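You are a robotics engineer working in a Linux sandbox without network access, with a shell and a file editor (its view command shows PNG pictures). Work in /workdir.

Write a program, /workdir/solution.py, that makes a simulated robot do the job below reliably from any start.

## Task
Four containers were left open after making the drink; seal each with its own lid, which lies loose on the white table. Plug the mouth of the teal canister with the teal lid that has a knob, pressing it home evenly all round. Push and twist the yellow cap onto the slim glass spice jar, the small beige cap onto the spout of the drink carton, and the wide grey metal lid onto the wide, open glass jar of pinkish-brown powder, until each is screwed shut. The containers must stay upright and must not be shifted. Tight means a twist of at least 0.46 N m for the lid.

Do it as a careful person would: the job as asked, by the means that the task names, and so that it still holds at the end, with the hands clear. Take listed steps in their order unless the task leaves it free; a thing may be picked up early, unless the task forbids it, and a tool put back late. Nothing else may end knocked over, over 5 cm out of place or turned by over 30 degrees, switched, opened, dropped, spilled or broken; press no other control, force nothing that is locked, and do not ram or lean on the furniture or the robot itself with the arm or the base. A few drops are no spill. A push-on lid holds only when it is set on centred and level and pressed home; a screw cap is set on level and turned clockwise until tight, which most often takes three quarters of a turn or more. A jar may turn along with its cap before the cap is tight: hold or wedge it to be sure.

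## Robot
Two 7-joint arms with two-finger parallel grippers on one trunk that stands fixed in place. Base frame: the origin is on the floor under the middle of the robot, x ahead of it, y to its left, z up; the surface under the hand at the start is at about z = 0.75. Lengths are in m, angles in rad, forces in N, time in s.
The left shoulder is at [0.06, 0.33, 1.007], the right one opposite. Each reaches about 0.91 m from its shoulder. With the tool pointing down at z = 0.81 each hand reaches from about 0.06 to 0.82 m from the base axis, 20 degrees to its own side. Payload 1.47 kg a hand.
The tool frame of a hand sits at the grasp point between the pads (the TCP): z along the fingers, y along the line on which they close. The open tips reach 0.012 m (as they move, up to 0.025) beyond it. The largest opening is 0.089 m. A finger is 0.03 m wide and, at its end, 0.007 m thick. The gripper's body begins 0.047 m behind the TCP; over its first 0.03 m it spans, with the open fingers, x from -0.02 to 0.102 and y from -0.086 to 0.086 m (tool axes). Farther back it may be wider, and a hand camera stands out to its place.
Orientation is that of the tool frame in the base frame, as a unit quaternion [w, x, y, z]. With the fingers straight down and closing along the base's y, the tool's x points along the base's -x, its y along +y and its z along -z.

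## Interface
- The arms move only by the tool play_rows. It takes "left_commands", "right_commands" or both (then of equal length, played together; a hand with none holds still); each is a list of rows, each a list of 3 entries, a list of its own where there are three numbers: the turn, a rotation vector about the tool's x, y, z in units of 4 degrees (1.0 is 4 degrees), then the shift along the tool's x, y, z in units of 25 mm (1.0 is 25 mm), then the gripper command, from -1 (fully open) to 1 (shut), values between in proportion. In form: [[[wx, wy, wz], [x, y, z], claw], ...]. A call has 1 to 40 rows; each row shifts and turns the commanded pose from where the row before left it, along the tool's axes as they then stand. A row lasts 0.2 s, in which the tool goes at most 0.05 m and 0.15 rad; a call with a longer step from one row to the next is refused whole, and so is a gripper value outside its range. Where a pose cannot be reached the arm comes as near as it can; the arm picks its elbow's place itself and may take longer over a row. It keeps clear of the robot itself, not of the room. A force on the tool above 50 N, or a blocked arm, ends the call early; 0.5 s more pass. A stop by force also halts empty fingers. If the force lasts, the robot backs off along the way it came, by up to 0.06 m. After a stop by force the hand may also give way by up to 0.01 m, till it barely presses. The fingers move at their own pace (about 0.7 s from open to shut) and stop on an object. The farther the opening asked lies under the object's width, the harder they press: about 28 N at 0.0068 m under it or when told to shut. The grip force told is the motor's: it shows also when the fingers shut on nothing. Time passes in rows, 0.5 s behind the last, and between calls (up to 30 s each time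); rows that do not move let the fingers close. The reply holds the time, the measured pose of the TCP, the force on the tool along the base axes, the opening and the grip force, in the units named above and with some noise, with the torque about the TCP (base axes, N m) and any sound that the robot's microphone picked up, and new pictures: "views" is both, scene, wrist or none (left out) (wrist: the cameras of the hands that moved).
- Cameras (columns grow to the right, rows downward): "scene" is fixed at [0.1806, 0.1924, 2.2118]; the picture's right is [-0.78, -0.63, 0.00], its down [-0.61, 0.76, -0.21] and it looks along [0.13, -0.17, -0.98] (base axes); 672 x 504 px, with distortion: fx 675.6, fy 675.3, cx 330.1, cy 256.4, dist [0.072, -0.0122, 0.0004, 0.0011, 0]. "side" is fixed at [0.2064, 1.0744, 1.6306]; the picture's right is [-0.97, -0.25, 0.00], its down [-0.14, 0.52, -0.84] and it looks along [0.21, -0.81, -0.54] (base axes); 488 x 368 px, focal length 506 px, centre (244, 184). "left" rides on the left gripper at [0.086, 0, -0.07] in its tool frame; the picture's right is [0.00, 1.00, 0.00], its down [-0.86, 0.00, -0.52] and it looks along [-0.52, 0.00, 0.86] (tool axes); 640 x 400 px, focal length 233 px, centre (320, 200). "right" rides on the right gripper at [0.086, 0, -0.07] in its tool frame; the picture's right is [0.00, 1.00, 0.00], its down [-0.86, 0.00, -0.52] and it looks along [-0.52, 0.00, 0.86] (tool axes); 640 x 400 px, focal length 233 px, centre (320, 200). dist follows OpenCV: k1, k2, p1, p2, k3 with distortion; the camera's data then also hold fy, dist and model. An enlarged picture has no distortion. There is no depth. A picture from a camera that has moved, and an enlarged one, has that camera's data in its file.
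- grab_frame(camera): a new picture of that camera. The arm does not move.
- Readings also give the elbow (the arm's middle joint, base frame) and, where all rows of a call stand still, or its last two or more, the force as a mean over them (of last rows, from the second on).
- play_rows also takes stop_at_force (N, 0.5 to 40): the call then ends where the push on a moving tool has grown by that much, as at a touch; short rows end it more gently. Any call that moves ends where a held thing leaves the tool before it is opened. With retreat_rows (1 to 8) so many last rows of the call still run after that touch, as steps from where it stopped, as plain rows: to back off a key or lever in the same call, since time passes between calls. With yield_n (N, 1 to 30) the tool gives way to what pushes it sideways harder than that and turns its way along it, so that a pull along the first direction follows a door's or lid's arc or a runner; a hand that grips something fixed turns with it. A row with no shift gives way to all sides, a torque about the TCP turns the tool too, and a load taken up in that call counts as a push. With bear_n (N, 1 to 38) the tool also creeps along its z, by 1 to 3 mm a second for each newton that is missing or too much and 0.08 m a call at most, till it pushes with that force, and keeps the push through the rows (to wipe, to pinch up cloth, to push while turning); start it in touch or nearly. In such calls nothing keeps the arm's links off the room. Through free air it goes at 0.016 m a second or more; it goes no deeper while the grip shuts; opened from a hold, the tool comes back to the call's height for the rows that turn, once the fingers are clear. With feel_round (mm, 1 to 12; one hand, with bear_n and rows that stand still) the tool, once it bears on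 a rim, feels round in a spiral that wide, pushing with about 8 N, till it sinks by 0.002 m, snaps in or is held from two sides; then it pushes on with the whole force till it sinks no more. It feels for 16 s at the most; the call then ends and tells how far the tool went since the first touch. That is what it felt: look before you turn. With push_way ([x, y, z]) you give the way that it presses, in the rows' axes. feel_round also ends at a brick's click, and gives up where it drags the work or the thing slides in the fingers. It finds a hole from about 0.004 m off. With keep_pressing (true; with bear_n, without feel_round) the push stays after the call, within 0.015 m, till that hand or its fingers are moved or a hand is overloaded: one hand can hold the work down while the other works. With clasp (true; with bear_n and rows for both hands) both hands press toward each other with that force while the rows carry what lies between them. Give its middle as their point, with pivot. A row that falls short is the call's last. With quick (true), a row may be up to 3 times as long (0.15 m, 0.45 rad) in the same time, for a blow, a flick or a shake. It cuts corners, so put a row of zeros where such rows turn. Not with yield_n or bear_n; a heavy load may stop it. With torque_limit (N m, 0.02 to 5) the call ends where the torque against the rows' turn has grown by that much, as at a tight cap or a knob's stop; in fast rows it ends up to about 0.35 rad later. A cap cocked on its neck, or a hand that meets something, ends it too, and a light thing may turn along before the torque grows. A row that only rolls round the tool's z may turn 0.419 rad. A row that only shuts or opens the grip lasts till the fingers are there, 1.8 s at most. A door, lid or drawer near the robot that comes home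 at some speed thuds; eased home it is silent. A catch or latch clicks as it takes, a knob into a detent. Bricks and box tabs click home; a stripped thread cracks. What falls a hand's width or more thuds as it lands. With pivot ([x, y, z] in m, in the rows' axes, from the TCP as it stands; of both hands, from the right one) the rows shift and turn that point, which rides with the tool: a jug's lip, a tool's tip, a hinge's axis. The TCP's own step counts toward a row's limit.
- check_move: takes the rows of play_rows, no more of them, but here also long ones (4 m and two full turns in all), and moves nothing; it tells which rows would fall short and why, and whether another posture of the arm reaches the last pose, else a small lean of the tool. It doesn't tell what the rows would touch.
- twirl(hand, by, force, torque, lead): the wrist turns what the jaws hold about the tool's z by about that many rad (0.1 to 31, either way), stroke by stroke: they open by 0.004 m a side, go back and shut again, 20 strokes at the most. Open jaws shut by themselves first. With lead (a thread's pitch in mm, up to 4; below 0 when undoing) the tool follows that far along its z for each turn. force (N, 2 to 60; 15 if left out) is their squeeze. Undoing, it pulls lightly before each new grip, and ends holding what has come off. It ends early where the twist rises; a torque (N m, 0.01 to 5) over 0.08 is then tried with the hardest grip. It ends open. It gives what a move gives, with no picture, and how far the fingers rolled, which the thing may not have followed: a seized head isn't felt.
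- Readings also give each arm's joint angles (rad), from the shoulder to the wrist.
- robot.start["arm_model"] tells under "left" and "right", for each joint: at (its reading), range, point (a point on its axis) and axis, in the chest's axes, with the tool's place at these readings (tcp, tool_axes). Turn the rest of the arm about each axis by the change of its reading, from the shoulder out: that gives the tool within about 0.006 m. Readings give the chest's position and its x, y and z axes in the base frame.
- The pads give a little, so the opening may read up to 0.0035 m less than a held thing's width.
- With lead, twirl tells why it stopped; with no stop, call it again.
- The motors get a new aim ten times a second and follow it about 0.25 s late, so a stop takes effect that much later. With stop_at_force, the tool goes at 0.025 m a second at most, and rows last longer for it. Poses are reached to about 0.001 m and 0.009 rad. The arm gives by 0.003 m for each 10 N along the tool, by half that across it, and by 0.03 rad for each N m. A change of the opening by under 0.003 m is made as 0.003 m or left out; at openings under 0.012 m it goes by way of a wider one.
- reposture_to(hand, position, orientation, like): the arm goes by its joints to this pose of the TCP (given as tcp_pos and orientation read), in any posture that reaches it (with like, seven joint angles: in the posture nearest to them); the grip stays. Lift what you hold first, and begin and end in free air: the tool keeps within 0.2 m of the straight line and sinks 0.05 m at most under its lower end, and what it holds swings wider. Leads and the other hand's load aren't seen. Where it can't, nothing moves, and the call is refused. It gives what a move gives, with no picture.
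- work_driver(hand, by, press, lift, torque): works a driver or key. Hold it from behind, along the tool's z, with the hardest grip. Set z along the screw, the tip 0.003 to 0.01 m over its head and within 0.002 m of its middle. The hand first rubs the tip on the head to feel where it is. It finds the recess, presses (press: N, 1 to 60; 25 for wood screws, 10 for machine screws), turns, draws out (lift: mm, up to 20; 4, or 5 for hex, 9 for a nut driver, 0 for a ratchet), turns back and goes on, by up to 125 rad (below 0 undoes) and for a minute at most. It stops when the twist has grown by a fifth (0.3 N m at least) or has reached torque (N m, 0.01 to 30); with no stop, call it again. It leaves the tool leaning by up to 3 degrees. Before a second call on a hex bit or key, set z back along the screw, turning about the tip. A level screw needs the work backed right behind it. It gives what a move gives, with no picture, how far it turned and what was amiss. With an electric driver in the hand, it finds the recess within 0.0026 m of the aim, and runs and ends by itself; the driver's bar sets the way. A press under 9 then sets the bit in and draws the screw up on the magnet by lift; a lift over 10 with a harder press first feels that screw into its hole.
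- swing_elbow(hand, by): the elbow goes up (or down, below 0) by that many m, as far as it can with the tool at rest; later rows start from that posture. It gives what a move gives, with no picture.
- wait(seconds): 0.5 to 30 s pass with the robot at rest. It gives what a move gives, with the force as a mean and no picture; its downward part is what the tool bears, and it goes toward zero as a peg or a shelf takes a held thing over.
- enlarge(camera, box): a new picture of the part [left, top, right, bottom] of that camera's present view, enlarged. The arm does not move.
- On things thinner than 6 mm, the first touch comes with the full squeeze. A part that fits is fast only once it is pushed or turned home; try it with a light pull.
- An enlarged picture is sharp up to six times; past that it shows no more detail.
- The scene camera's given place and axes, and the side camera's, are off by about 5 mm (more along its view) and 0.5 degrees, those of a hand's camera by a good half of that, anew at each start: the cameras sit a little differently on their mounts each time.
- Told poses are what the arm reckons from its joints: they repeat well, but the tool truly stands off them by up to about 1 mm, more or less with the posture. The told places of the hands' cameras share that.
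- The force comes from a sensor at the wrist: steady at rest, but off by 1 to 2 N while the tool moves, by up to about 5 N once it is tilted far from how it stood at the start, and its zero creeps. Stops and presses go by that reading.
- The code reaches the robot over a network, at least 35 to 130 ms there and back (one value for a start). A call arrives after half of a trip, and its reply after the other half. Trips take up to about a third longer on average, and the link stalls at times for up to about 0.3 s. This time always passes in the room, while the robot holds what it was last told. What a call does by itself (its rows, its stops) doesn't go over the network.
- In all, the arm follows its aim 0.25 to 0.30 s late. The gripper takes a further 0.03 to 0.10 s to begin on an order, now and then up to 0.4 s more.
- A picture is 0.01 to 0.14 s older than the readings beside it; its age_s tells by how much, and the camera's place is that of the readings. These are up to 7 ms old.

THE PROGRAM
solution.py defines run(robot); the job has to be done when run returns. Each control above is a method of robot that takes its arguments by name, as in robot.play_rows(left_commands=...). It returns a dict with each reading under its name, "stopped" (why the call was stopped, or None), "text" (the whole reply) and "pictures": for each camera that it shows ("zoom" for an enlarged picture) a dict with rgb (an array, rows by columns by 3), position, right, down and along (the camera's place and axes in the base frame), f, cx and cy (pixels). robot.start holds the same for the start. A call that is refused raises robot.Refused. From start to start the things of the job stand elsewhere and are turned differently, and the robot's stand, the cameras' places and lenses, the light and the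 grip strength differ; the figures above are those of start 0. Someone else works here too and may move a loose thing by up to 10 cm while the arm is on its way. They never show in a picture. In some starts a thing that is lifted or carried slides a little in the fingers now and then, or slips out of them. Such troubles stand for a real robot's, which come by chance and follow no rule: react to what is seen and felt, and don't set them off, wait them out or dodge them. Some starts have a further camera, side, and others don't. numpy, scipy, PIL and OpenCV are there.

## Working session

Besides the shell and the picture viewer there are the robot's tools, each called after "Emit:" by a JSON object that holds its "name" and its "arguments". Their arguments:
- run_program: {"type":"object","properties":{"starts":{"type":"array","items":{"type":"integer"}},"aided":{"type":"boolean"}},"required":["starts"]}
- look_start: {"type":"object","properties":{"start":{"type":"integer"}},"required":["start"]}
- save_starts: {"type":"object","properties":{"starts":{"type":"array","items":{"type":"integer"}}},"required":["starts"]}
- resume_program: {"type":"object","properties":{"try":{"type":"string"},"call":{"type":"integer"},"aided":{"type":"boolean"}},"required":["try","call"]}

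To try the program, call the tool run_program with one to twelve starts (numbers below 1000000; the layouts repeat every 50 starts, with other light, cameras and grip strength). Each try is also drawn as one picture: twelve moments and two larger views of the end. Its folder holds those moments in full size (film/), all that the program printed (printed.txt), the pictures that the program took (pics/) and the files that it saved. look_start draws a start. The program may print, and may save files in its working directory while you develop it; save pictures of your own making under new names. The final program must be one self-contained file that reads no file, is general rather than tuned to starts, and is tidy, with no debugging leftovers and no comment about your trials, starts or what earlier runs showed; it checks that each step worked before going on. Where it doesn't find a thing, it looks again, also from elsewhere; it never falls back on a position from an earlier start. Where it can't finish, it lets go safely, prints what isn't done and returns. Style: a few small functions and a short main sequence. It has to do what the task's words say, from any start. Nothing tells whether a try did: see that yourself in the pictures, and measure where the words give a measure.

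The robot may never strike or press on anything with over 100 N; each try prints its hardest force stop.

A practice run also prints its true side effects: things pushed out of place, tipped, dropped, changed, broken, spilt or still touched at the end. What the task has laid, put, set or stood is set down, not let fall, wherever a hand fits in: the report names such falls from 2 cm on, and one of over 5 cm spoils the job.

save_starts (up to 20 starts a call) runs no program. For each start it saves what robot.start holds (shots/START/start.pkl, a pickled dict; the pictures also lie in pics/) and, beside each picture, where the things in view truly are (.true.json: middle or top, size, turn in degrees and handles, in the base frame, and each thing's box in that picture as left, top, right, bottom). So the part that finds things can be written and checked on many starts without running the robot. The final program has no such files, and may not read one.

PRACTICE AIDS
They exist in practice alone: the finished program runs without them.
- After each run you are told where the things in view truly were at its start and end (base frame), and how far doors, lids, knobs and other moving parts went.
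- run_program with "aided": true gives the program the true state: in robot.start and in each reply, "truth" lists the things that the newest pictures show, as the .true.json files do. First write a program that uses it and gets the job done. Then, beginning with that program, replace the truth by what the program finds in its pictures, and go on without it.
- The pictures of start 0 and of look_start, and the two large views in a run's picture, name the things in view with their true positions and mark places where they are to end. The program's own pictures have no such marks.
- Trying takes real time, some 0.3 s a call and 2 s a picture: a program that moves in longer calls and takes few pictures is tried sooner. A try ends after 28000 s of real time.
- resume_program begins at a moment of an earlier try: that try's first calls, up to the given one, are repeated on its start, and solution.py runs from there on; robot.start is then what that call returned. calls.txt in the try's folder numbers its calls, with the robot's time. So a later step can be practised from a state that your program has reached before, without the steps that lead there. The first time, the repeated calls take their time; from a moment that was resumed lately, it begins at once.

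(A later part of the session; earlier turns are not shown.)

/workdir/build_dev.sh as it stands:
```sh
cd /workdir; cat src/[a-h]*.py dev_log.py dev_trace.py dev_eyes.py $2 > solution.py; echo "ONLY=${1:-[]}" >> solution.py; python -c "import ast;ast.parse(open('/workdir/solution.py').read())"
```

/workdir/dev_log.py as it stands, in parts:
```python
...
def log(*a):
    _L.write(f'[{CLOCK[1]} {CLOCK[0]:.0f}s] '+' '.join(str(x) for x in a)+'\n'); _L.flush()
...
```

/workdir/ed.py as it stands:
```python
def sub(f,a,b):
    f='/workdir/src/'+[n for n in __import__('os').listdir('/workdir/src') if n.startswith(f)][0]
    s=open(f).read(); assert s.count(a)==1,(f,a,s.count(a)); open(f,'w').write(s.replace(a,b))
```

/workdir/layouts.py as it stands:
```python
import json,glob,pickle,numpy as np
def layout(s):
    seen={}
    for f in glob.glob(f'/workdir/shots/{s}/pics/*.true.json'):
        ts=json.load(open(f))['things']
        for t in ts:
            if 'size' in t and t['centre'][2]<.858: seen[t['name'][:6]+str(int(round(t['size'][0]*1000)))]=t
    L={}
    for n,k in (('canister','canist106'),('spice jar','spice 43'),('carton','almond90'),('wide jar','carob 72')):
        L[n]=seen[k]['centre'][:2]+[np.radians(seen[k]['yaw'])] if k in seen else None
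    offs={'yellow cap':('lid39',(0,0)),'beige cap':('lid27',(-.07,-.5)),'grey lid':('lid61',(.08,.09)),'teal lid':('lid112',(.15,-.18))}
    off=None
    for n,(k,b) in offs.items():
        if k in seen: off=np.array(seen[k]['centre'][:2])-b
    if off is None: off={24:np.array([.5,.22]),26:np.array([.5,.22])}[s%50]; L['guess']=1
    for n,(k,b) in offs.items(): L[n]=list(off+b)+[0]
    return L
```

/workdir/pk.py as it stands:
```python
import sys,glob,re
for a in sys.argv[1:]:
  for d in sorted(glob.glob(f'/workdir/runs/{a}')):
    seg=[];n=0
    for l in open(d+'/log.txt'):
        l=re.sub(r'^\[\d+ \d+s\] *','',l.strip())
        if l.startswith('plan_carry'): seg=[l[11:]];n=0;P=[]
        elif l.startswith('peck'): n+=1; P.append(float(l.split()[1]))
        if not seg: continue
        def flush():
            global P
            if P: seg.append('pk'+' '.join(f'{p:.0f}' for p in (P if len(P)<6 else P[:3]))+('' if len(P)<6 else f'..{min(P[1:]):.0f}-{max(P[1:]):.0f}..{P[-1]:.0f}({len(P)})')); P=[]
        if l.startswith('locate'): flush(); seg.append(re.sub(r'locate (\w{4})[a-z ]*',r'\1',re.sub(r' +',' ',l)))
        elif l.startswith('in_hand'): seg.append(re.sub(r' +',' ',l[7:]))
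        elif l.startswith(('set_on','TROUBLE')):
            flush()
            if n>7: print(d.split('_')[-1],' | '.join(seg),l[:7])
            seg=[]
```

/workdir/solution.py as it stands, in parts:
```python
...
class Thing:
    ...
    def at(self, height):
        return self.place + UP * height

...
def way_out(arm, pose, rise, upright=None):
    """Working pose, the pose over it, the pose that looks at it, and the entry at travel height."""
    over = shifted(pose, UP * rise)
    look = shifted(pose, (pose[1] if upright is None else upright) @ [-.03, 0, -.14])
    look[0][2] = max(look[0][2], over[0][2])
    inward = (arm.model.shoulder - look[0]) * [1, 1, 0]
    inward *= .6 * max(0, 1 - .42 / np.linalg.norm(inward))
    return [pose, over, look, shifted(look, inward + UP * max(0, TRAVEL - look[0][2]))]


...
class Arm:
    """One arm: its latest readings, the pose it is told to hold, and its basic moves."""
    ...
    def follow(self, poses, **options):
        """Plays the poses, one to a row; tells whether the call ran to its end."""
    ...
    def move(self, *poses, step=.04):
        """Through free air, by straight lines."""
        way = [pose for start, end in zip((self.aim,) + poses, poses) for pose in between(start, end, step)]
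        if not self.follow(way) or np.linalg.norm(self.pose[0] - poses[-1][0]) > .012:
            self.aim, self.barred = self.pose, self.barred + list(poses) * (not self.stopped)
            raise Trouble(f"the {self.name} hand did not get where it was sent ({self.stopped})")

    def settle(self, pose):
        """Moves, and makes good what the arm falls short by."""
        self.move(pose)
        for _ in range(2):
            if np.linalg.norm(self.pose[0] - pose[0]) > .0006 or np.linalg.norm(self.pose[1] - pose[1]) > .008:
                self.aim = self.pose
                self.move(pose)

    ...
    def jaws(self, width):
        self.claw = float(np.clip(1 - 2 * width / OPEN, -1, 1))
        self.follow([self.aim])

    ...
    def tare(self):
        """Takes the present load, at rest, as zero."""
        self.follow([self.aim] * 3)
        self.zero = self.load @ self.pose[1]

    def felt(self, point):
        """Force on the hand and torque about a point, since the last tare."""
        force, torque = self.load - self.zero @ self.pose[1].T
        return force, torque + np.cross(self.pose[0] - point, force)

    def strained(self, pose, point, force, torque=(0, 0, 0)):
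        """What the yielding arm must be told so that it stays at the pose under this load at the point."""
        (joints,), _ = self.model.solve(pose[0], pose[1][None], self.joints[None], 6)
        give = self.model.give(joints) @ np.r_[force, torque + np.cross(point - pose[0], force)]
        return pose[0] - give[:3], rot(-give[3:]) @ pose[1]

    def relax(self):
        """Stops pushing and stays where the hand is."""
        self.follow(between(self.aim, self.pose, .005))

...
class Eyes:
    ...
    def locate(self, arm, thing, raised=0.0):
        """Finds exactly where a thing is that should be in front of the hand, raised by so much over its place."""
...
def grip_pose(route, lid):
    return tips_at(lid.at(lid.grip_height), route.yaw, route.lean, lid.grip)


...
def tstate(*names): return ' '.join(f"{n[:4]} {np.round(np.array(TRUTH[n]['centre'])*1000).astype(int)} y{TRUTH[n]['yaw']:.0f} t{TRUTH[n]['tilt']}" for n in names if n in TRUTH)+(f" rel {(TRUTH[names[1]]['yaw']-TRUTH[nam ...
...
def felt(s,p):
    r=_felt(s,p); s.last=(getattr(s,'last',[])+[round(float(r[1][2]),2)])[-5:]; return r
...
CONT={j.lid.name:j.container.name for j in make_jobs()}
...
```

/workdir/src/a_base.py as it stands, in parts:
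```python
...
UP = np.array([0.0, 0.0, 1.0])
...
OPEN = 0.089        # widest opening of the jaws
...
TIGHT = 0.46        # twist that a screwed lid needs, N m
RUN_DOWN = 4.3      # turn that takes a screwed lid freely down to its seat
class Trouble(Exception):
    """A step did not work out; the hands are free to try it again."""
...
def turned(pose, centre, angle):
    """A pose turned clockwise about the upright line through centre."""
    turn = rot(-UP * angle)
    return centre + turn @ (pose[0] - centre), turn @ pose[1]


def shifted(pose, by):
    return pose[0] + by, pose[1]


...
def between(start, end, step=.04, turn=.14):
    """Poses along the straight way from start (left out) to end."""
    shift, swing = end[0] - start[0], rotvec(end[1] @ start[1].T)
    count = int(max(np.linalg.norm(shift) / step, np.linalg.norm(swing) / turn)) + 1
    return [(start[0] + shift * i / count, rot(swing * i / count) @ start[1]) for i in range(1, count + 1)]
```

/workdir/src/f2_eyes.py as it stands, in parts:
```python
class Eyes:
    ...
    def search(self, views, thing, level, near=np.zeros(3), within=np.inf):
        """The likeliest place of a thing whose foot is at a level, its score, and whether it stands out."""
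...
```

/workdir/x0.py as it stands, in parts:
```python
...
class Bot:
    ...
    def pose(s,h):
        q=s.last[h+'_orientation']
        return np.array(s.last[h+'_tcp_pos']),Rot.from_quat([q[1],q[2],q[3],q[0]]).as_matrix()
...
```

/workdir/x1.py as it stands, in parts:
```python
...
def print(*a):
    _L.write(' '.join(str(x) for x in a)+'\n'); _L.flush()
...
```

```bash
cd /workdir; cat dr.py; python dr.py 050 | cut -c1-250; awk '/plan_carry/{n++} n==4' runs/050_start23/log.txt | cut -c1-170
```

```text
import sys,glob,re,numpy as np
for d in sorted(glob.glob(f'/workdir/runs/{sys.argv[1]}_*')):
    o={}; out={}
    for l in open(d+'/log.txt'):
        m=re.search(r'(set_on|twist|tighten_pressed).*?(spic|cart|wide) \[ *(-?\d+) +(-?\d+)',l)
        if m: p=np.array([int(m[3]),int(m[4])]); o.setdefault(m[2],p); out.setdefault(m[2],[]).append(round(float(np.linalg.norm(p-o[m[2]])),1))
    print(d.split('_')[-1],{k:v[1:] for k,v in out.items()})
start12 {'spic': [3.2, 3.2], 'cart': [1.4, 2.2], 'wide': [2.2, 2.8]}
start2 {'spic': [1.0, 2.0], 'cart': [3.6, 3.6], 'wide': [2.2, 2.8]}
start20 {'spic': [3.2, 5.8], 'cart': [1.0, 5.0], 'wide': [1.0, 2.2]}
start22 {'spic': [1.4, 2.2], 'cart': [0.0, 1.0], 'wide': [2.0, 3.6]}
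start23 {'spic': [3.0, 4.1], 'cart': [1.0, 1.4], 'wide': [8.9, 13.9]}
start24 {'spic': [8.1, 7.8], 'cart': [1.0, 2.2], 'wide': [5.1, 4.0]}
start25 {'spic': [2.0, 4.1], 'cart': [1.0, 0.0], 'wide': [3.2, 4.5]}
start27 {'spic': [5.1, 6.0], 'cart': [2.8, 4.5], 'wide': [2.0, 3.0]}
start28 {'spic': [1.4, 4.1], 'cart': [2.0, 2.2], 'wide': [0.0, 2.2]}
start30 {'spic': [2.0, 2.2], 'cart': [1.0, 1.0], 'wide': [2.0, 2.2]}
start31 {'spic': [3.6, 3.6], 'cart': [1.4, 1.4, 2.2, 2.2, 3.0, 4.5], 'wide': [1.0, 2.2]}
start33 {'spic': [2.2, 3.2], 'cart': [4.1, 4.5], 'wide': [3.0, 3.2]}
[286 436s] plan_carry l y116 l0.6 s0.0 2.1 | l y30 l0.6 s1.4 1.3 z0.91
[290 444s]    locate wide jar [0.5 1.7] 0.48
[292 446s]    locate wide jar [0.5 1.9] 0.48
[294 450s]    locate grey lid [-2.2  1.2] 0.46
[296 451s]    locate grey lid [-2.1  1.4] 0.45
[304 462s]    in_hand [-1.2 -1.4 -3.1] 0.40 err [ 1.7  1.5 -0.3] tilt 0
[308 468s]    peck 16.8
[312 473s]    peck 3.4
[312 473s] set_on wide [845 276 802] y164 t0
[318 486s]    locate grey lid [1.2 2.5] 0.47 stroke wide [841 278 801] y148 t0 grey [841 278 851] y104 t0 rel 316.0
[328 503s]    locate grey lid [1.1 2.5] 0.49 stroke wide [840 278 801] y143 t0 grey [840 278 850] y24 t0 rel 241.0
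[338 523s]    locate grey lid [1.2 1.3] 0.50 stroke wide [837 280 801] y134 t0 grey [837 280 850] y-56 t0 rel 170.0
[346 536s] twist False turned 4.5 tq [0.62, 0.07, 0.07, 0.06, 0.03] wide [837 280 801] y133 t0 grey [837 280 850] y-71 t0 rel 156.0
[348 536s]    locate grey lid [1.6 1.1] 0.43
[351 543s] press_routes l y-45 l0 s0.3 0.9
[360 560s] touch -2.0
[365 574s] press 0.14
[371 582s] touch -2.0
[376 595s] press 0.13
[382 603s] touch -0.6
[387 616s] press 0.38
[393 624s] touch 0.1
[398 637s] press 0.47
[399 638s] tighten_pressed True wide [838 288 801] y101 t0 grey [838 288 849] y-137 t0 rel 122.0
[402 646s] JOB grey lid True 
```

```bash
cd /workdir; cat q8.py; python - <<'E'
from layouts import *
import numpy as np
for s in range(35):
    L=layout(s); p=np.array(L['spice jar'][:2]); d=[np.linalg.norm(p-[.06,y]) for y in (.33,-.33)]
    print(s,p.round(2),np.round(d,2),end=' | ')
E
python pk.py '050_start[23]*' | cut -c1-260 | head -40
```

```text
exec(open('q7.py').read().split('for s,k in')[0])
def setup(s,k):
    st=pickle.load(open(f'shots/{s}/start.pkl','rb')); arms=[A(st,'left'),A(st,'right')]; L=layout(s)
    jobs=make_jobs(); things=[t for j in jobs for t in (j.lid,j.container)]
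    for t in things: t.place=np.r_[L[t.name][:2],TABLE]; t.yaw=L[t.name][2]
    for j in jobs[:k+1]: j.lid.place=j.container.at(j.seat)
    return arms,jobs[k],things
def rooms(arms,job,things):
  for holder, twister in (arms, arms[::-1]):
    holds = hold_routes(holder, job.container, things)
    twists = holds and lid_routes(twister, job.lid, job.lid.place, LEANS + (1.1, 1.25,1.4), things, [job.container, job.lid], (.2, .4, .6))
    if not twists: continue
    ways = np.array([twist.joints[[0, 1, 2, 6, 10, -1]] for twist in twists])
    centres, radii = twister.model.bulk(ways.reshape(-1, 7), job.lid.grip + .018)
    berth = .03 * (np.arange(len(radii)) >= len(Model.HAND)); out=[]
    for hold in holds:
        (held,), sizes = holder.model.bulk(hold.joints[:1], job.container.grip)
        gaps = np.linalg.norm(centres[:, :, None] - held, axis=3) - radii[:, None] - sizes-np.maximum(berth[:, None], berth)
        g=gaps.reshape(len(twists),-1); i=g.min(1).argmax(); out.append((round(g[i].min(),3),holder.name,round(np.degrees(hold.yaw)),hold.lean,hold.poses[0][0][2].round(3),round(np.degrees(twists[i].yaw)),twists[i].lean,np.unravel_index(g[i].argmin(),(6,len(radii),len(radii)))))
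    for o in sorted(out,key=lambda o:-o[0])[:2]: print('   ',*[np.array(x).tolist() for x in o])
if __name__=='__main__':
  for s,k in eval(sys.argv[1]): print(s,k); rooms(*setup(s,k))
0 [0.28 0.12] [0.3 0.5] | 1 [0.42 0.1 ] [0.43 0.56] | 2 [0.59 0.16] [0.56 0.72] | 3 [0.43 0.18] [0.4  0.63] | 4 [ 0.55 -0.01] [0.59 0.58] | 5 [ 0.64 -0.06] [0.7  0.64] | 6 [0.55 0.17] [0.52 0.7 ] | 7 [0.47 0.29] [0.41 0.75] | 8 [0.57 0.21] [0.53 0.74] | 9 [0.83 0.23] [0.78 0.95] | 10 [0.53 0.15] [0.5  0.67] | 11 [0.61 0.2 ] [0.57 0.77] | 12 [ 0.64 -0.05] [0.7  0.65] | 13 [0.48 0.12] [0.47 0.61] | 14 [0.36 0.09] [0.38 0.51] | 15 [0.85 0.17] [0.8  0.93] | 16 [0.64 0.33] [0.58 0.88] | 17 [ 0.63 -0.1 ] [0.72 0.61] | 18 [ 0.45 -0.09] [0.57 0.46] | 19 [0.45 0.06] [0.48 0.55] | 20 [0.67 0.23] [0.62 0.83] | 21 [0.53 0.16] [0.5  0.67] | 22 [0.32 0.11] [0.34 0.51] | 23 [0.33 0.19] [0.31 0.59] | 24 [0.41 0.16] [0.39 0.61] | 25 [ 0.55 -0.06] [0.62 0.56] | 26 [0.73 0.21] [0.68 0.86] | 27 [0.54 0.3 ] [0.48 0.79] | 28 [0.54 0.2 ] [0.5  0.71] | 29 [0.77 0.2 ] [0.73 0.89] | 30 [0.37 0.31] [0.31 0.71] | 31 [0.63 0.27] [0.57 0.83] | 32 [0.54 0.04] [0.56 0.6 ] | 33 [0.63 0.07] [0.62 0.69] | 34 [0.54 0.03] [0.56 0.6 ] | start2 l y20 l0 s0.0 2.6 | l y20 l0 s1.4 1.6 z0.90 | spic[-0.5 0.4] 0.60 | spic[1. 1.2] 0.43 | yell[-0.8 0.3] 0.62 | yell[-0.8 0.1] 0.64 |  [ 0.2 -0.3 0.7] 0.61 err [-0.1 0.6 0.2] tilt 0 |  [ 0.2 -0.3 0.8] 0.60 err [-0.8 0.4 0.2] tilt 1 | pk21 14 14..2-21..2(2
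start2 r y74 l0.95 s0.0 1.8 | r y160 l0.95 s1.4 1.2 z1.01 | cart[-0.5 1. ] 0.66 | cart[-1.9 2.1] 0.75 | beig[-0.5 1.7] 0.36 | beig[0.3 2.7] 0.36 |  [-0.9 2.1 -3.3] 0.61 err [-3.6 2.7 -3.4] tilt 0 |  [-0.4 0.2 -2. ] 0.60 err [-3.6 2.8 -2. ] tilt 1 | pk11 7 8..3
start20 r y139 l0.95 s0.0 1.9 | r y110 l0.95 s1.4 1.2 z1.01 | cart[1.1 1.6] 0.61 | cart[0.8 3.7] 0.70 | beig[-0.5 3.6] 0.30 | beig[-0.3 4. ] 0.34 |  [ 2.2 1.4 -0. ] 0.42 err [ 0.4 1.1 -0.2] tilt 0 |  [-3. 1.3 -3.3] 0.43 err [-0.1 4.8 -4.5] tilt 1 | pk14 7 8..3
start22 l y135 l0.8 s0.0 1.9 | l y20 l0.8 s1.2 1.2 z0.91 | wide[1.6 0.3] 0.43 | wide[1.1 0. ] 0.51 | grey[1.1 2.6] 0.43 | grey[0.8 2. ] 0.45 |  [-0.8 0.5 -0.8] 0.42 err [ 1.8 -0. -0.6] tilt 0 | pk18 12 11..2-12..2(8) set_on 
start25 l y-66 l0 s0.0 2.5 | l y20 l0 s1.4 1.5 z0.90 | spic[ 1.4 -0.9] 0.62 | spic[ 2. -0.4] 0.48 | yell[ 2.5 -0.7] 0.55 | yell[2. 0.1] 0.55 |  [ 1. -0.1 0.1] 0.60 err [ 0.2 -1.3 0.3] tilt 1 |  [-0.5 -0.3 1.3] 0.57 err [ 0.1 -0.9 0.6] tilt 1 | pk21 14 14..2-21
start27 l y271 l0 s0.0 2.5 | l y300 l0 s1.4 1.5 z0.90 | spic[-1.5 0.6] 0.64 | spic[-0.6 -1. ] 0.48 | yell[-1.4 1.8] 0.58 | yell[-1.5 1.6] 0.58 |  [0.1 0. 1.1] 0.56 err [-1. 0.2 0.8] tilt 0 |  [0. 0.1 1.2] 0.57 err [-1.6 -0.4 0.7] tilt 0 | pk21 14 14..3-21..3(1
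start30 l y321 l0 s0.0 2.6 | l y350 l0 s1.4 1.6 z0.90 | spic[-1. 0.3] 0.58 | spic[1.2 0. ] 0.38 | yell[-0.5 1.4] 0.61 | yell[-0.9 1. ] 0.61 |  [-0.1 -0.6 1.5] 0.53 err [0.5 0.4 1.5] tilt 0 |  [-0.1 0.2 1.4] 0.53 err [0.3 0.6 1.2] tilt 1 | pk22 14 14..3-21..3(2
```

```bash
cd /workdir; cat > pk2.py <<'E'
import sys,glob,re,numpy as np
rows=[]
for d in sorted(sum([glob.glob(f'/workdir/runs/{g}_*') for g in sys.argv[1:]],[])):
    cur=None
    for l in open(d+'/log.txt'):
        m=re.search(r'plan_carry .*\| (\w) y(-?\d+) l(\S+)',l)
        if m: cur=dict(s=d.split('start')[-1],yaw=np.radians(float(m[2])),lean=float(m[3]),c=[],h=[],pk=0); continue
        if not cur: continue
        m=re.search(r'locate (spice jar|carton|wide jar|canister) \[(.*?)\] (\S+)',l)
        if m: cur['n']=m[1]; cur['c'].append(np.array(m[2].split(),float))
        m=re.search(r'in_hand .* err \[(.*?)\]',l)
        if m: cur['h'].append(np.array(m[1].split(),float))
        if 'peck' in l: cur['pk']+=1
        if 'set_on' in l:
            if len(cur['c'])==2: rows.append(cur)
            cur=None
for n in ('spice jar','carton','wide jar'):
    print(n); A=[]
    for r in sorted([r for r in rows if r['n']==n],key=lambda r:r['lean']):
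        R=np.array([[np.cos(r['yaw']),np.sin(r['yaw'])],[-np.sin(r['yaw']),np.cos(r['yaw'])]])
        a=[R@(c-r['h'][0][:2]) for c in r['c']]; A.append(np.r_[a[0],a[1]])
        print(f"  {r['s']:>3} l{r['lean']:<4} {a[0][0]:4.1f} {a[0][1]:4.1f} | {a[1][0]:4.1f} {a[1][1]:4.1f} pk{r['pk']}",end='\n' if len(A)%2==0 else '   ')
    A=np.array(A); print('\n mean',A.mean(0).round(1),'sd',A.std(0).round(1))
E
python pk2.py 049 050
```

```text
spice jar
    0 l0.0  -0.2 -0.6 |  3.7 -0.3 pk34      34 l0.0  -0.3 -0.0 |  0.9 -0.0 pk2
    7 l0.0   1.1 -0.1 |  2.7 -0.2 pk5       2 l0.0  -0.4 -0.1 |  1.2  0.2 pk21
   22 l0.0  -0.5  0.8 |  0.2  0.7 pk7      23 l0.0   1.5 -0.1 |  2.3 -0.3 pk7
   24 l0.0  -0.0 -0.6 |  1.2  0.6 pk4      25 l0.0   1.3 -0.0 |  2.0  0.2 pk23
   27 l0.0  -0.6 -0.2 |  1.2 -0.3 pk15      30 l0.0  -1.5 -0.4 |  0.8 -0.3 pk23
   31 l0.0  -0.3  0.5 |  1.0  0.4 pk6      33 l0.0  -0.4  0.2 |  1.5  0.0 pk2
   29 l0.35 -0.5 -0.7 |  0.8 -0.4 pk2       5 l0.35 -1.0 -1.0 |  0.9 -0.7 pk2
   20 l0.35 -0.2 -1.4 |  0.9 -0.9 pk2      10 l0.6  -3.0 -0.3 | -0.0 -1.1 pk2
   21 l0.6  -1.6  1.3 | -0.1  0.3 pk2      28 l0.6  -1.6  0.1 |  0.5 -0.4 pk2
   15 l0.8  -1.4 -0.8 |  0.3 -0.2 pk2      12 l0.8  -1.4  0.2 | -0.5 -0.2 pk3

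 mean [-0.5 -0.2  1.1 -0.1] sd [1.  0.6 1.  0.5]
carton
    0 l0.0  -0.3 -1.0 |  1.6 -0.8 pk5      29 l0.0   2.6  0.3 |  3.5  0.3 pk2
   34 l0.0   0.7  0.3 |  0.8  0.3 pk6       5 l0.0  -0.2 -0.4 |  1.1 -0.0 pk2
    7 l0.0  -0.6  1.0 |  0.8  0.9 pk5      22 l0.0  -0.2  0.4 |  1.9  0.0 pk2
   23 l0.0  -0.3 -0.6 |  0.7 -0.5 pk6      24 l0.0   1.1 -0.9 |  1.5 -0.5 pk2
   25 l0.0   0.3 -0.4 |  1.2 -0.0 pk6      27 l0.0  -0.2  0.6 |  1.3 -0.0 pk2
   28 l0.0  -0.9  0.0 |  0.8  0.1 pk2      31 l0.0  -0.3  0.0 |  0.7  0.1 pk2
   33 l0.0  -0.9  0.3 |  0.2 -0.3 pk2      15 l0.35 -0.8  1.1 |  0.4  0.3 pk6
   12 l0.35 -0.1 -0.3 |  0.8 -0.3 pk2      10 l0.6  -1.1 -0.1 |  0.6 -0.1 pk2
   30 l0.6  -4.8  0.2 | -3.0  0.6 pk7      21 l0.8  -1.6 -0.9 | -1.7 -0.6 pk6
    2 l0.95 -3.5  0.5 | -1.8 -0.0 pk14      20 l0.95  0.2 -0.8 |  2.3 -1.3 pk10

 mean [-0.6 -0.   0.7 -0.1] sd [1.5 0.6 1.4 0.5]
wide jar
   21 l0.0  -0.0 -0.5 |  0.9 -0.5 pk2      34 l0.0   0.7 -0.2 |  0.6  0.0 pk2
    5 l0.0  -0.2 -0.2 |  1.4  0.1 pk2      27 l0.0   0.3  0.0 |  0.6 -0.2 pk2
    0 l0.35 -0.2  0.4 | -0.4 -0.3 pk3      15 l0.35  0.5 -0.9 |  0.6 -0.1 pk2
    7 l0.35  0.7 -0.7 |  1.2 -0.7 pk2       2 l0.35 -0.3  0.0 |  0.3 -0.2 pk2
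   20 l0.35 -0.9 -1.2 | -0.5 -0.8 pk2      25 l0.35  1.8 -0.9 |  1.3 -0.4 pk2
   30 l0.35 -0.4 -0.3 |  0.4 -0.3 pk2      10 l0.6  -2.5 -0.8 | -1.2 -0.8 pk8
   23 l0.6  -0.9  0.8 | -0.8  0.9 pk2      24 l0.6  -2.2 -1.2 | -1.4  0.4 pk2
   31 l0.6  -1.2  0.2 | -1.2  0.2 pk2      12 l0.8   0.3  0.9 | -0.8  0.5 pk2
   22 l0.8  -0.1  0.4 | -0.7  0.2 pk8      28 l0.8  -0.5 -0.4 | -0.6  0.0 pk2
   29 l0.95 -0.9  0.8 |  1.3  1.0 pk6      33 l0.95 -0.5 -1.0 |  0.5 -0.8 pk2

 mean [-0.3 -0.2  0.1 -0.1] sd [1.  0.6 0.9 0.5]
```

```bash
cd /workdir; sed -n 9,45p runs/050_start25/log.txt | cut -c1-170; grep -h "press_home" runs/050_*/log.txt | cut -c1-150
```

```text
[14 19s]    fit_yaw -2
[14 19s]    search grey lid 0.41 True [ 5. -5.]
[14 19s]    search wide jar 0.21 True [ 6. -1.]
[14 19s] plan_carry l y177 l0 s0.0 2.0 | l y320 l0 s0.0 1.0 z0.96
[18 31s]    locate canister [ 2.7 -2.1] 0.70
[20 32s]    locate canister [ 2.5 -1.8] 0.52
[22 37s]    locate teal lid [ 1.9 -2.1] 0.58
[24 39s]    locate teal lid [ 2.5 -1.8] 0.52
[32 50s]    in_hand [-2.2 -0.7 -0.4] 0.36 err [ 1.2 -0.2 -0.2] tilt 1
[36 55s]    peck 11.5
[38 58s]    peck 10.6
[42 63s]    peck 1.1
[42 63s] set_on cani [372  76 818] y104 t1
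[46 66s]    locate teal lid [ 1.2 -0.4] 0.54
[52 73s]    TEXT: play_rows ['heard: snap']
[52 73s] touch 2.0
[57 86s] press -0.01
[61 90s] touch 2.1
[61 90s] press_home False snap True cani [371  77 817] y104 t0 teal [371  77 894] y53 t0 rel 309.0
[65 96s] TROUBLE teal lid False the teal lid is on, but did not prove to be home
[77 110s]    search teal lid 0.11 False [-17.  -6.]
[77 110s]    search canister 0.05 False [-68.  75.]
[77 110s]    search teal lid 0.53 True [ 4. -3.]
[77 110s]    search yellow cap 0.50 True [ 4. -2.]
[77 110s]    search spice jar 0.30 True [ 1. -1.]
[77 110s]    search beige cap 0.46 True [2. 0.]
[77 110s]    search carton 0.41 True [ 1. -1.]
[77 110s]    fit_yaw -2
[77 110s]    search grey lid 0.39 True [ 2. -5.]
[77 110s]    search wide jar 0.20 True [ 6. -1.]
[81 121s]    locate teal lid [ 2.2 -1. ] 0.65
[83 123s]    locate teal lid [ 0.9 -0.3] 0.51
[88 128s]    TEXT: play_rows ['heard: pop']
[92 131s]    locate teal lid [ 1.6 -0.6] 0.53
[96 136s] touch 2.0
[97 138s]    TEXT: play_rows ['heard: snap']
[101 149s] press 0.00
[66 90s] press_home True snap True cani [435 -16 817] y-129 t0 teal [435 -16 893] y-116 t0 rel 13.0
[68 108s] press_home True snap True cani [ 360 -186  817] y-3 t0 teal [ 360 -186  893] y-91 t0 rel 272.0
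[55 78s] press_home True snap True cani [586  68 817] y-116 t0 teal [586  68 893] y-91 t0 rel 25.0
[58 85s] press_home True snap True cani [ 310 -126  817] y-159 t0 teal [ 310 -126  893] y54 t0 rel 213.0
[67 111s] press_home True snap True cani [354 -11 817] y90 t0 teal [354 -11 894] y-3 t0 rel 267.0
[56 78s] press_home True snap True cani [476  16 817] y-23 t0 teal [476  16 893] y-118 t0 rel 265.0
[61 90s] press_home False snap True cani [371  77 817] y104 t0 teal [371  77 894] y53 t0 rel 309.0
[104 152s] press_home True snap True cani [371  77 817] y104 t0 teal [371  77 893] y52 t0 rel 308.0
[65 110s] press_home True snap True cani [ 702 -149  817] y-150 t0 teal [ 702 -149  894] y-90 t0 rel 60.0
[56 80s] press_home True snap True cani [407 -44 817] y-95 t0 teal [407 -44 894] y-32 t0 rel 63.0
[55 82s] press_home True snap True cani [ 389 -119  817] y150 t0 teal [ 389 -120  894] y-4 t0 rel 206.0
[55 87s] press_home True snap True cani [247  12 817] y169 t0 teal [247  12 893] y127 t0 rel 318.0
[55 86s] press_home True snap True cani [ 481 -125  817] y40 t0 teal [ 481 -124  892] y156 t0 rel 116.0
```

```bash
cd /workdir; mkdir -p old/src5; cp src/* old/src5/; python - <<'E'
from ed import sub
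sub('g','''        eyes.locate(arm, job.container)
        arm.move(shifted(put.poses[0], UP * .03))       # from here the camera errs on the mouth as it will on the lid
        eyes.locate(arm, job.container)
''','''        eyes.locate(arm, job.container)
        if put.lean > .3:       # from close by a leaning camera errs on the mouth as it will on the lid
            arm.move(shifted(put.poses[0], UP * .03))
            eyes.locate(arm, job.container)
''')
sub('g','(.002 if arm.snapped else .001)','(.0035 if arm.snapped else .001)')
sub('g','''    arm, lid, torque, goal = route.arm, job.lid, 0.0, TIGHT + .07
    while True:
        arm.tare()
        start, centre, angle = arm.pose, lid.at(lid.height), 0.0
        way = between(arm.aim, arm.strained(start, centre, UP * force), .005)
        while angle < route.stroke - .03 and job.turned < most and torque < goal:
            step = min(max(np.clip((goal + .05 - torque) / 1.8, .09, .27), RUN_DOWN - job.turned), route.stroke - angle)
            way += [arm.strained(turned(start, centre, part), centre, UP * force)
                    for part in np.linspace(angle, angle + step, int(step / .08) + 2)[1:]]
            if not arm.follow(way + way[-1:] * 3):
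                raise Trouble(f"the twist on the {lid.name} was stopped ({arm.stopped})")
            angle, job.turned, torque, way = angle + step, job.turned + step, arm.felt(centre)[1][2], []
        arm.relax()
''','''    arm, lid, torque, goal = route.arm, job.lid, 0.0, TIGHT + .07
    aside = (arm.pose[0] - grip_pose(route, lid)[0]) * LEVEL
    while True:
        arm.tare()
        start, centre, angle, load = arm.pose, lid.at(lid.height), 0.0, UP * force
        way = between(arm.aim, arm.strained(start, centre, load), .005)
        while angle < route.stroke - .03 and job.turned < most and torque < goal:
            step = min(np.clip((goal + .05 - torque) / 1.8, .09, .27), route.stroke - angle)
            way += [arm.strained(turned(start, centre, part), centre, load)
                    for part in np.linspace(angle, angle + step, int(step / .08) + 2)[1:]]
            if not arm.follow(way + way[-1:] * 3):
                raise Trouble(f"the twist on the {lid.name} was stopped ({arm.stopped})")
            push, (_, _, torque) = arm.felt(centre)
            load = load - push * LEVEL      # gives way sideways, so as not to drag the container
            angle, job.turned, way = angle + step, job.turned + step, []
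        arm.relax()
''')
sub('g','''        arm.settle(grip_pose(route, lid))
        arm.jaws(0)
        check_grip(arm, lid)
''','''        arm.settle(shifted(grip_pose(route, lid), aside))
        arm.grip(lid)
''')
sub('g','''    arm.jaws(0)
    check_grip(arm, thing)


def check_grip(arm, thing):
    if not arm.holds(thing):
        raise Trouble(f"the {thing.name} is not between the fingers")
''','''    arm.grip(thing)
''')
sub('g','        check_grip(arm, lid)\n        if not arm.stopped','        arm.check_grip(lid)\n        if not arm.stopped')
sub('g','RUN_DOWN - .01, eyes','RUN_DOWN, eyes')
sub('e','''        self.claw = float(np.clip(1 - 2 * width / OPEN, -1, 1))
        self.follow([self.aim])

    def holds(self, thing):
        return self.claw == 1 and abs(self.width + .001 - thing.grip) < .004

    def release(self):
        """Stops pushing, and opens the jaws if they were told to grip."""
        self.relax()
        if self.claw == 1:
            self.jaws(self.width + .018)
''','''        self.claw, self.gripping = float(np.clip(1 - 2 * width / OPEN, -1, 1)), False
        self.follow([self.aim])

    def grip(self, thing):
        self.jaws(thing.grip - .005 if thing.frail else 0)
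        self.gripping = True
        self.check_grip(thing)

    def holds(self, thing):
        return self.gripping and self.squeeze > 2 and abs(self.width + .001 - thing.grip) < .004

    def check_grip(self, thing):
        if not self.holds(thing):
            raise Trouble(f"the {thing.name} is not between the fingers")

    def release(self):
        """Stops pushing, and opens the jaws if they were told to grip."""
        self.relax()
        if self.gripping:
            self.jaws(self.width + .018)
''')
sub('e','''        self.claw, self.route, self.snapped, self.zero = -1.0, None, False, np.zeros((2, 3))
''','''        self.claw, self.gripping, self.snapped = -1.0, False, False
        self.route, self.zero = None, np.zeros((2, 3))
''')
sub('e','''        self.width = reply[self.name + "_gripper_width"]
''','''        self.width, self.squeeze = reply[self.name + "_gripper_width"], reply[self.name + "_grip_force"]
''')
sub('c','''    place: np.ndarray = None
    yaw''','''    frail: bool = False     # it bears only a light grip
    place: np.ndarray = None
    yaw''')
sub('c','.061, .12, .045), .1955)','.061, .12, .045, True), .1955)')
sub('a','UP = np.array([0.0, 0.0, 1.0])','UP, LEVEL = np.array([0.0, 0.0, 1.0]), np.array([1.0, 1.0, 0.0])')
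sub('a','RUN_DOWN = 4.3 ','RUN_DOWN = 4.35')
E
sed -i 's/\* \[1, 1, 0\]/* LEVEL/g' src/*.py; grep -n "RUN_DOWN =" src/a_base.py
cat > dev_gt.py <<'E'
_press=press
def press(arm,point,peak,angle=0.0,shift=np.zeros(3)):
    p0=arm.pose[0]; r=_press(arm,point,peak,angle,shift)
    if angle:
        arm.robot.grab_frame(camera=arm.name); n=min(('wide jar','spice jar'),key=lambda n:np.linalg.norm(point[:2]-TRUTH[n]['centre'][:2]))
        log('   PR at',np.round(point[:2]*1000,1),'steer',np.round(shift[:2]*1000,1),tstate(n,[k for k in CONT if CONT[k]==n][0]))
    return r
_grip=Arm.grip
def grip(s,t):
    try: _grip(s,t)
    finally:
        if t.frail: log('   GRIP',s.width,s.squeeze)
Arm.grip=grip
_th=tighten_held
def tighten_held(arms,job,*a):
    r=_th(arms,job,*a); log('   HELD',[(x.width,x.squeeze) for x in arms]); return r
E
sh build_dev.sh "[]" dev_gt.py; python -m pyflakes solution.py 2>&1 | head -5
```

```text
16:RUN_DOWN = 4.35     # turn that takes a screwed lid freely down to its seat
python3.13: No module named pyflakes
```

```bash
cd /workdir; python - <<'E'
from ed import sub
sub('g',', route.stroke - angle)\n',', route.stroke - angle, most + .01 - job.turned)\n')
sub('a','RUN_DOWN = 4.35     #','RUN_DOWN = 4.5      #')
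E
sh build_dev.sh "[]" dev_gt.py
```

```text
(no output)
```

Emit:
{"name": "run_program", "arguments": {"starts": [23,24,27,31,50,52,62,78], "aided": true}}

```text
start 23: the program ran to its end; ended at 671 s after 407 calls; force stops 0; side effects: none; picture: runs/052_start23/film.png
truly, at the start (base frame, m): canister middle [0.354, -0.011, 0.817], turned 90.0 degrees; spice jar middle [0.334, 0.19, 0.8], turned -148.0 degrees; almond drink carton middle [0.436, -0.149, 0.851], turned -59.0 degrees; carob jar middle [0.845, 0.277, 0.801], turned 164.0 degrees; lid middle [0.45, 0.243, 0.759], turned -90.0 degrees; lid middle [0.53, 0.333, 0.757], turned -90.0 degrees; lid middle [0.6, 0.063, 0.772], turned -90.0 degrees; kitchen scale tare button middle [0.522, 0.44, 0.769], slid to -0.0 (shut 0.0, open 0.002); lid middle [0.38, -0.257, 0.755], turned -90.0 degrees
truly, at the end (base frame, m): canister middle [0.354, -0.011, 0.817], turned 90.0 degrees; spice jar middle [0.335, 0.184, 0.8], turned -162.0 degrees; almond drink carton middle [0.437, -0.148, 0.851], turned -60.0 degrees; carob jar middle [0.843, 0.283, 0.801], turned 99.0 degrees; lid middle [0.437, -0.148, 0.951], turned 141.0 degrees; lid middle [0.335, 0.184, 0.845], turned -58.0 degrees
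truly, parts that move: kitchen scale tare button slides from 0 (shut) to 2 (open) mm: -0 at the start, -0 to -0 on the way, -0 at the end; syrup bottle flip lid turns from 0 (shut) to 150 (open) degrees: -0 at the start, -0 to -0 on the way, -0 at the end
canister: sealed
spice jar: sealed
carton: sealed
wide jar: sealed

start 24: the program ran to its end; ended at 588 s after 392 calls; force stops 0; side effects: none; picture: runs/052_start24/film.png
truly, at the start (base frame, m): canister middle [0.476, 0.016, 0.817], turned -23.0 degrees; spice jar middle [0.408, 0.165, 0.8], turned -40.0 degrees; almond drink carton middle [0.403, -0.245, 0.851], turned -69.0 degrees; carob jar middle [0.849, 0.196, 0.801], turned -95.0 degrees
truly, at the end (base frame, m): canister middle [0.476, 0.016, 0.817], turned -23.0 degrees; spice jar middle [0.403, 0.162, 0.8], turned -65.0 degrees; almond drink carton middle [0.403, -0.246, 0.851], turned -72.0 degrees; carob jar middle [0.85, 0.198, 0.801], turned -128.0 degrees; lid middle [0.403, -0.246, 0.951], turned 55.0 degrees
truly, parts that move: kitchen scale tare button slides from 0 (shut) to 2 (open) mm: -0 at the start, -0 to -0 on the way, -0 at the end; syrup bottle flip lid turns from 0 (shut) to 150 (open) degrees: -0 at the start, -0 to -0 on the way, -0 at the end
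canister: sealed
spice jar: sealed
carton: sealed
wide jar: sealed

start 27: the program ran to its end; ended at 636 s after 427 calls; force stops 0; side effects: none; picture: runs/052_start27/film.png
truly, at the start (base frame, m): canister middle [0.702, -0.149, 0.817], turned -150.0 degrees; spice jar middle [0.538, 0.302, 0.8], turned -129.0 degrees; almond drink carton middle [0.367, -0.151, 0.851], turned -174.0 degrees; carob jar middle [0.741, 0.255, 0.801], turned 144.0 degrees; lid middle [0.55, 0.209, 0.759], turned -90.0 degrees
truly, at the end (base frame, m): canister middle [0.702, -0.149, 0.817], turned -150.0 degrees; spice jar middle [0.532, 0.3, 0.8], turned -146.0 degrees; almond drink carton middle [0.366, -0.152, 0.851], turned -176.0 degrees; carob jar middle [0.745, 0.255, 0.801], turned 94.0 degrees; lid middle [0.366, -0.152, 0.951], turned 112.0 degrees; lid middle [0.532, 0.3, 0.845], turned 22.0 degrees
truly, parts that move: kitchen scale tare button slides from 0 (shut) to 2 (open) mm: -0 at the start, -0 to -0 on the way, -0 at the end; syrup bottle flip lid turns from 0 (shut) to 150 (open) degrees: -0 at the start, -0 to -0 on the way, -0 at the end
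canister: sealed
spice jar: sealed
carton: sealed
wide jar: sealed

start 31: the program ran to its end; ended at 634 s after 393 calls; force stops 0; side effects: none; picture: runs/052_start31/film.png
truly, at the start (base frame, m): canister middle [0.247, 0.012, 0.817], turned 169.0 degrees; spice jar middle [0.629, 0.268, 0.8], turned -84.0 degrees; almond drink carton middle [0.538, -0.147, 0.851], turned 122.0 degrees; carob jar middle [0.838, 0.202, 0.801], turned 76.0 degrees; lid middle [0.45, 0.252, 0.759], turned -90.0 degrees; lid middle [0.38, -0.248, 0.755], turned -90.0 degrees
truly, at the end (base frame, m): canister middle [0.248, 0.012, 0.817], turned 170.0 degrees; spice jar middle [0.629, 0.264, 0.8], turned -100.0 degrees; almond drink carton middle [0.537, -0.144, 0.851], turned 119.0 degrees; carob jar middle [0.839, 0.204, 0.801], turned 41.0 degrees
truly, parts that move: syrup bottle flip lid turns from 0 (shut) to 150 (open) degrees: -0 at the start, -0 to -0 on the way, -0 at the end; kitchen scale tare button slides from 0 (shut) to 2 (open) mm: -0 at the start, -0 to -0 on the way, -0 at the end
canister: sealed
spice jar: sealed
carton: sealed
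wide jar: sealed

start 50: the program ran to its end; ended at 769 s after 508 calls; force stops 0; side effects: none; picture: runs/052_start50/film.png
truly, at the start (base frame, m): canister middle [0.563, -0.198, 0.817], turned -97.0 degrees; spice jar middle [0.28, 0.123, 0.8], turned 157.0 degrees; almond drink carton middle [0.264, -0.053, 0.851], turned -117.0 degrees; carob jar middle [0.785, 0.1, 0.801], turned -1.0 degrees; lid middle [0.415, 0.22, 0.759], turned -90.0 degrees; lid middle [0.345, -0.28, 0.755], turned -90.0 degrees; lid middle [0.495, 0.31, 0.757], turned -90.0 degrees; lid middle [0.565, 0.04, 0.772], turned -90.0 degrees
truly, at the end (base frame, m): canister middle [0.563, -0.198, 0.817], turned -97.0 degrees; spice jar middle [0.279, 0.12, 0.8], turned 145.0 degrees; almond drink carton middle [0.261, -0.051, 0.851], turned -127.0 degrees; carob jar middle [0.788, 0.096, 0.801], turned -97.0 degrees
truly, parts that move: syrup bottle flip lid turns from 0 (shut) to 150 (open) degrees: -0 at the start, -0 to -0 on the way, -0 at the end; kitchen scale tare button slides from 0 (shut) to 2 (open) mm: -0 at the start, -0 to -0 on the way, -0 at the end
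canister: sealed
spice jar: sealed
carton: sealed
wide jar: not done: the grey lid is on, but did not prove to be tight

start 52: the program ran to its end; ended at 618 s after 407 calls; force stops 0; side effects: none; picture: runs/052_start52/film.png
truly, at the start (base frame, m): canister middle [0.361, -0.186, 0.817], turned -3.0 degrees; spice jar middle [0.593, 0.155, 0.8], turned 2.0 degrees; almond drink carton middle [0.335, -0.072, 0.851], turned 89.0 degrees; carob jar middle [0.764, 0.221, 0.801], turned -25.0 degrees; lid middle [0.424, -0.28, 0.755], turned -90.0 degrees; lid middle [0.494, 0.22, 0.759], turned -90.0 degrees
truly, at the end (base frame, m): canister middle [0.361, -0.186, 0.817], turned -3.0 degrees; spice jar middle [0.595, 0.156, 0.8], turned -13.0 degrees; almond drink carton middle [0.334, -0.07, 0.851], turned 84.0 degrees; carob jar middle [0.767, 0.226, 0.801], turned -59.0 degrees; lid middle [0.361, -0.186, 0.893], turned 24.0 degrees
truly, parts that move: kitchen scale tare button slides from 0 (shut) to 2 (open) mm: -0 at the start, -0 to -0 on the way, -0 at the end; syrup bottle flip lid turns from 0 (shut) to 150 (open) degrees: -0 at the start, -0 to -0 on the way, -0 at the end
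canister: sealed
spice jar: sealed
carton: sealed
wide jar: sealed

start 62: the program ran to its end; ended at 718 s after 498 calls; force stops 0; side effects: none; picture: runs/052_start62/film.png
truly, at the start (base frame, m): canister middle [0.435, -0.016, 0.817], turned -130.0 degrees; spice jar middle [0.643, -0.049, 0.8], turned 13.0 degrees; almond drink carton middle [0.739, -0.122, 0.851], turned -12.0 degrees; carob jar middle [0.904, 0.248, 0.801], turned 152.0 degrees; lid middle [0.48, -0.236, 0.755], turned -90.0 degrees
truly, at the end (base frame, m): canister middle [0.435, -0.016, 0.817], turned -129.0 degrees; spice jar middle [0.643, -0.044, 0.8], turned -2.0 degrees; almond drink carton middle [0.738, -0.125, 0.851], turned -18.0 degrees; carob jar middle [0.906, 0.246, 0.801], turned 126.0 degrees
truly, parts that move: syrup bottle flip lid turns from 0 (shut) to 150 (open) degrees: -0 at the start, -0 to -0 on the way, -0 at the end; kitchen scale tare button slides from 0 (shut) to 2 (open) mm: -0 at the start, -0 to -0 on the way, -0 at the end
canister: sealed
spice jar: sealed
carton: sealed
wide jar: sealed

start 78: the program ran to its end; ended at 676 s after 465 calls; force stops 0; side effects: none; picture: runs/052_start78/film.png
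truly, at the start (base frame, m): canister middle [0.407, -0.044, 0.817], turned -95.0 degrees; spice jar middle [0.537, 0.197, 0.8], turned -82.0 degrees; almond drink carton middle [0.609, -0.113, 0.851], turned 128.0 degrees; carob jar middle [0.882, 0.24, 0.801], turned -14.0 degrees; lid middle [0.455, -0.23, 0.755], turned -90.0 degrees
truly, at the end (base frame, m): canister middle [0.407, -0.045, 0.817], turned -92.0 degrees; spice jar middle [0.53, 0.193, 0.8], turned -106.0 degrees; almond drink carton middle [0.607, -0.114, 0.851], turned 125.0 degrees; carob jar middle [0.883, 0.246, 0.801], turned -46.0 degrees
truly, parts that move: syrup bottle flip lid turns from 0 (shut) to 150 (open) degrees: -0 at the start, -0 to -0 on the way, -0 at the end; kitchen scale tare button slides from 0 (shut) to 2 (open) mm: -0 at the start, -0 to -0 on the way, -0 at the end
canister: sealed
spice jar: sealed
carton: sealed
wide jar: sealed
```

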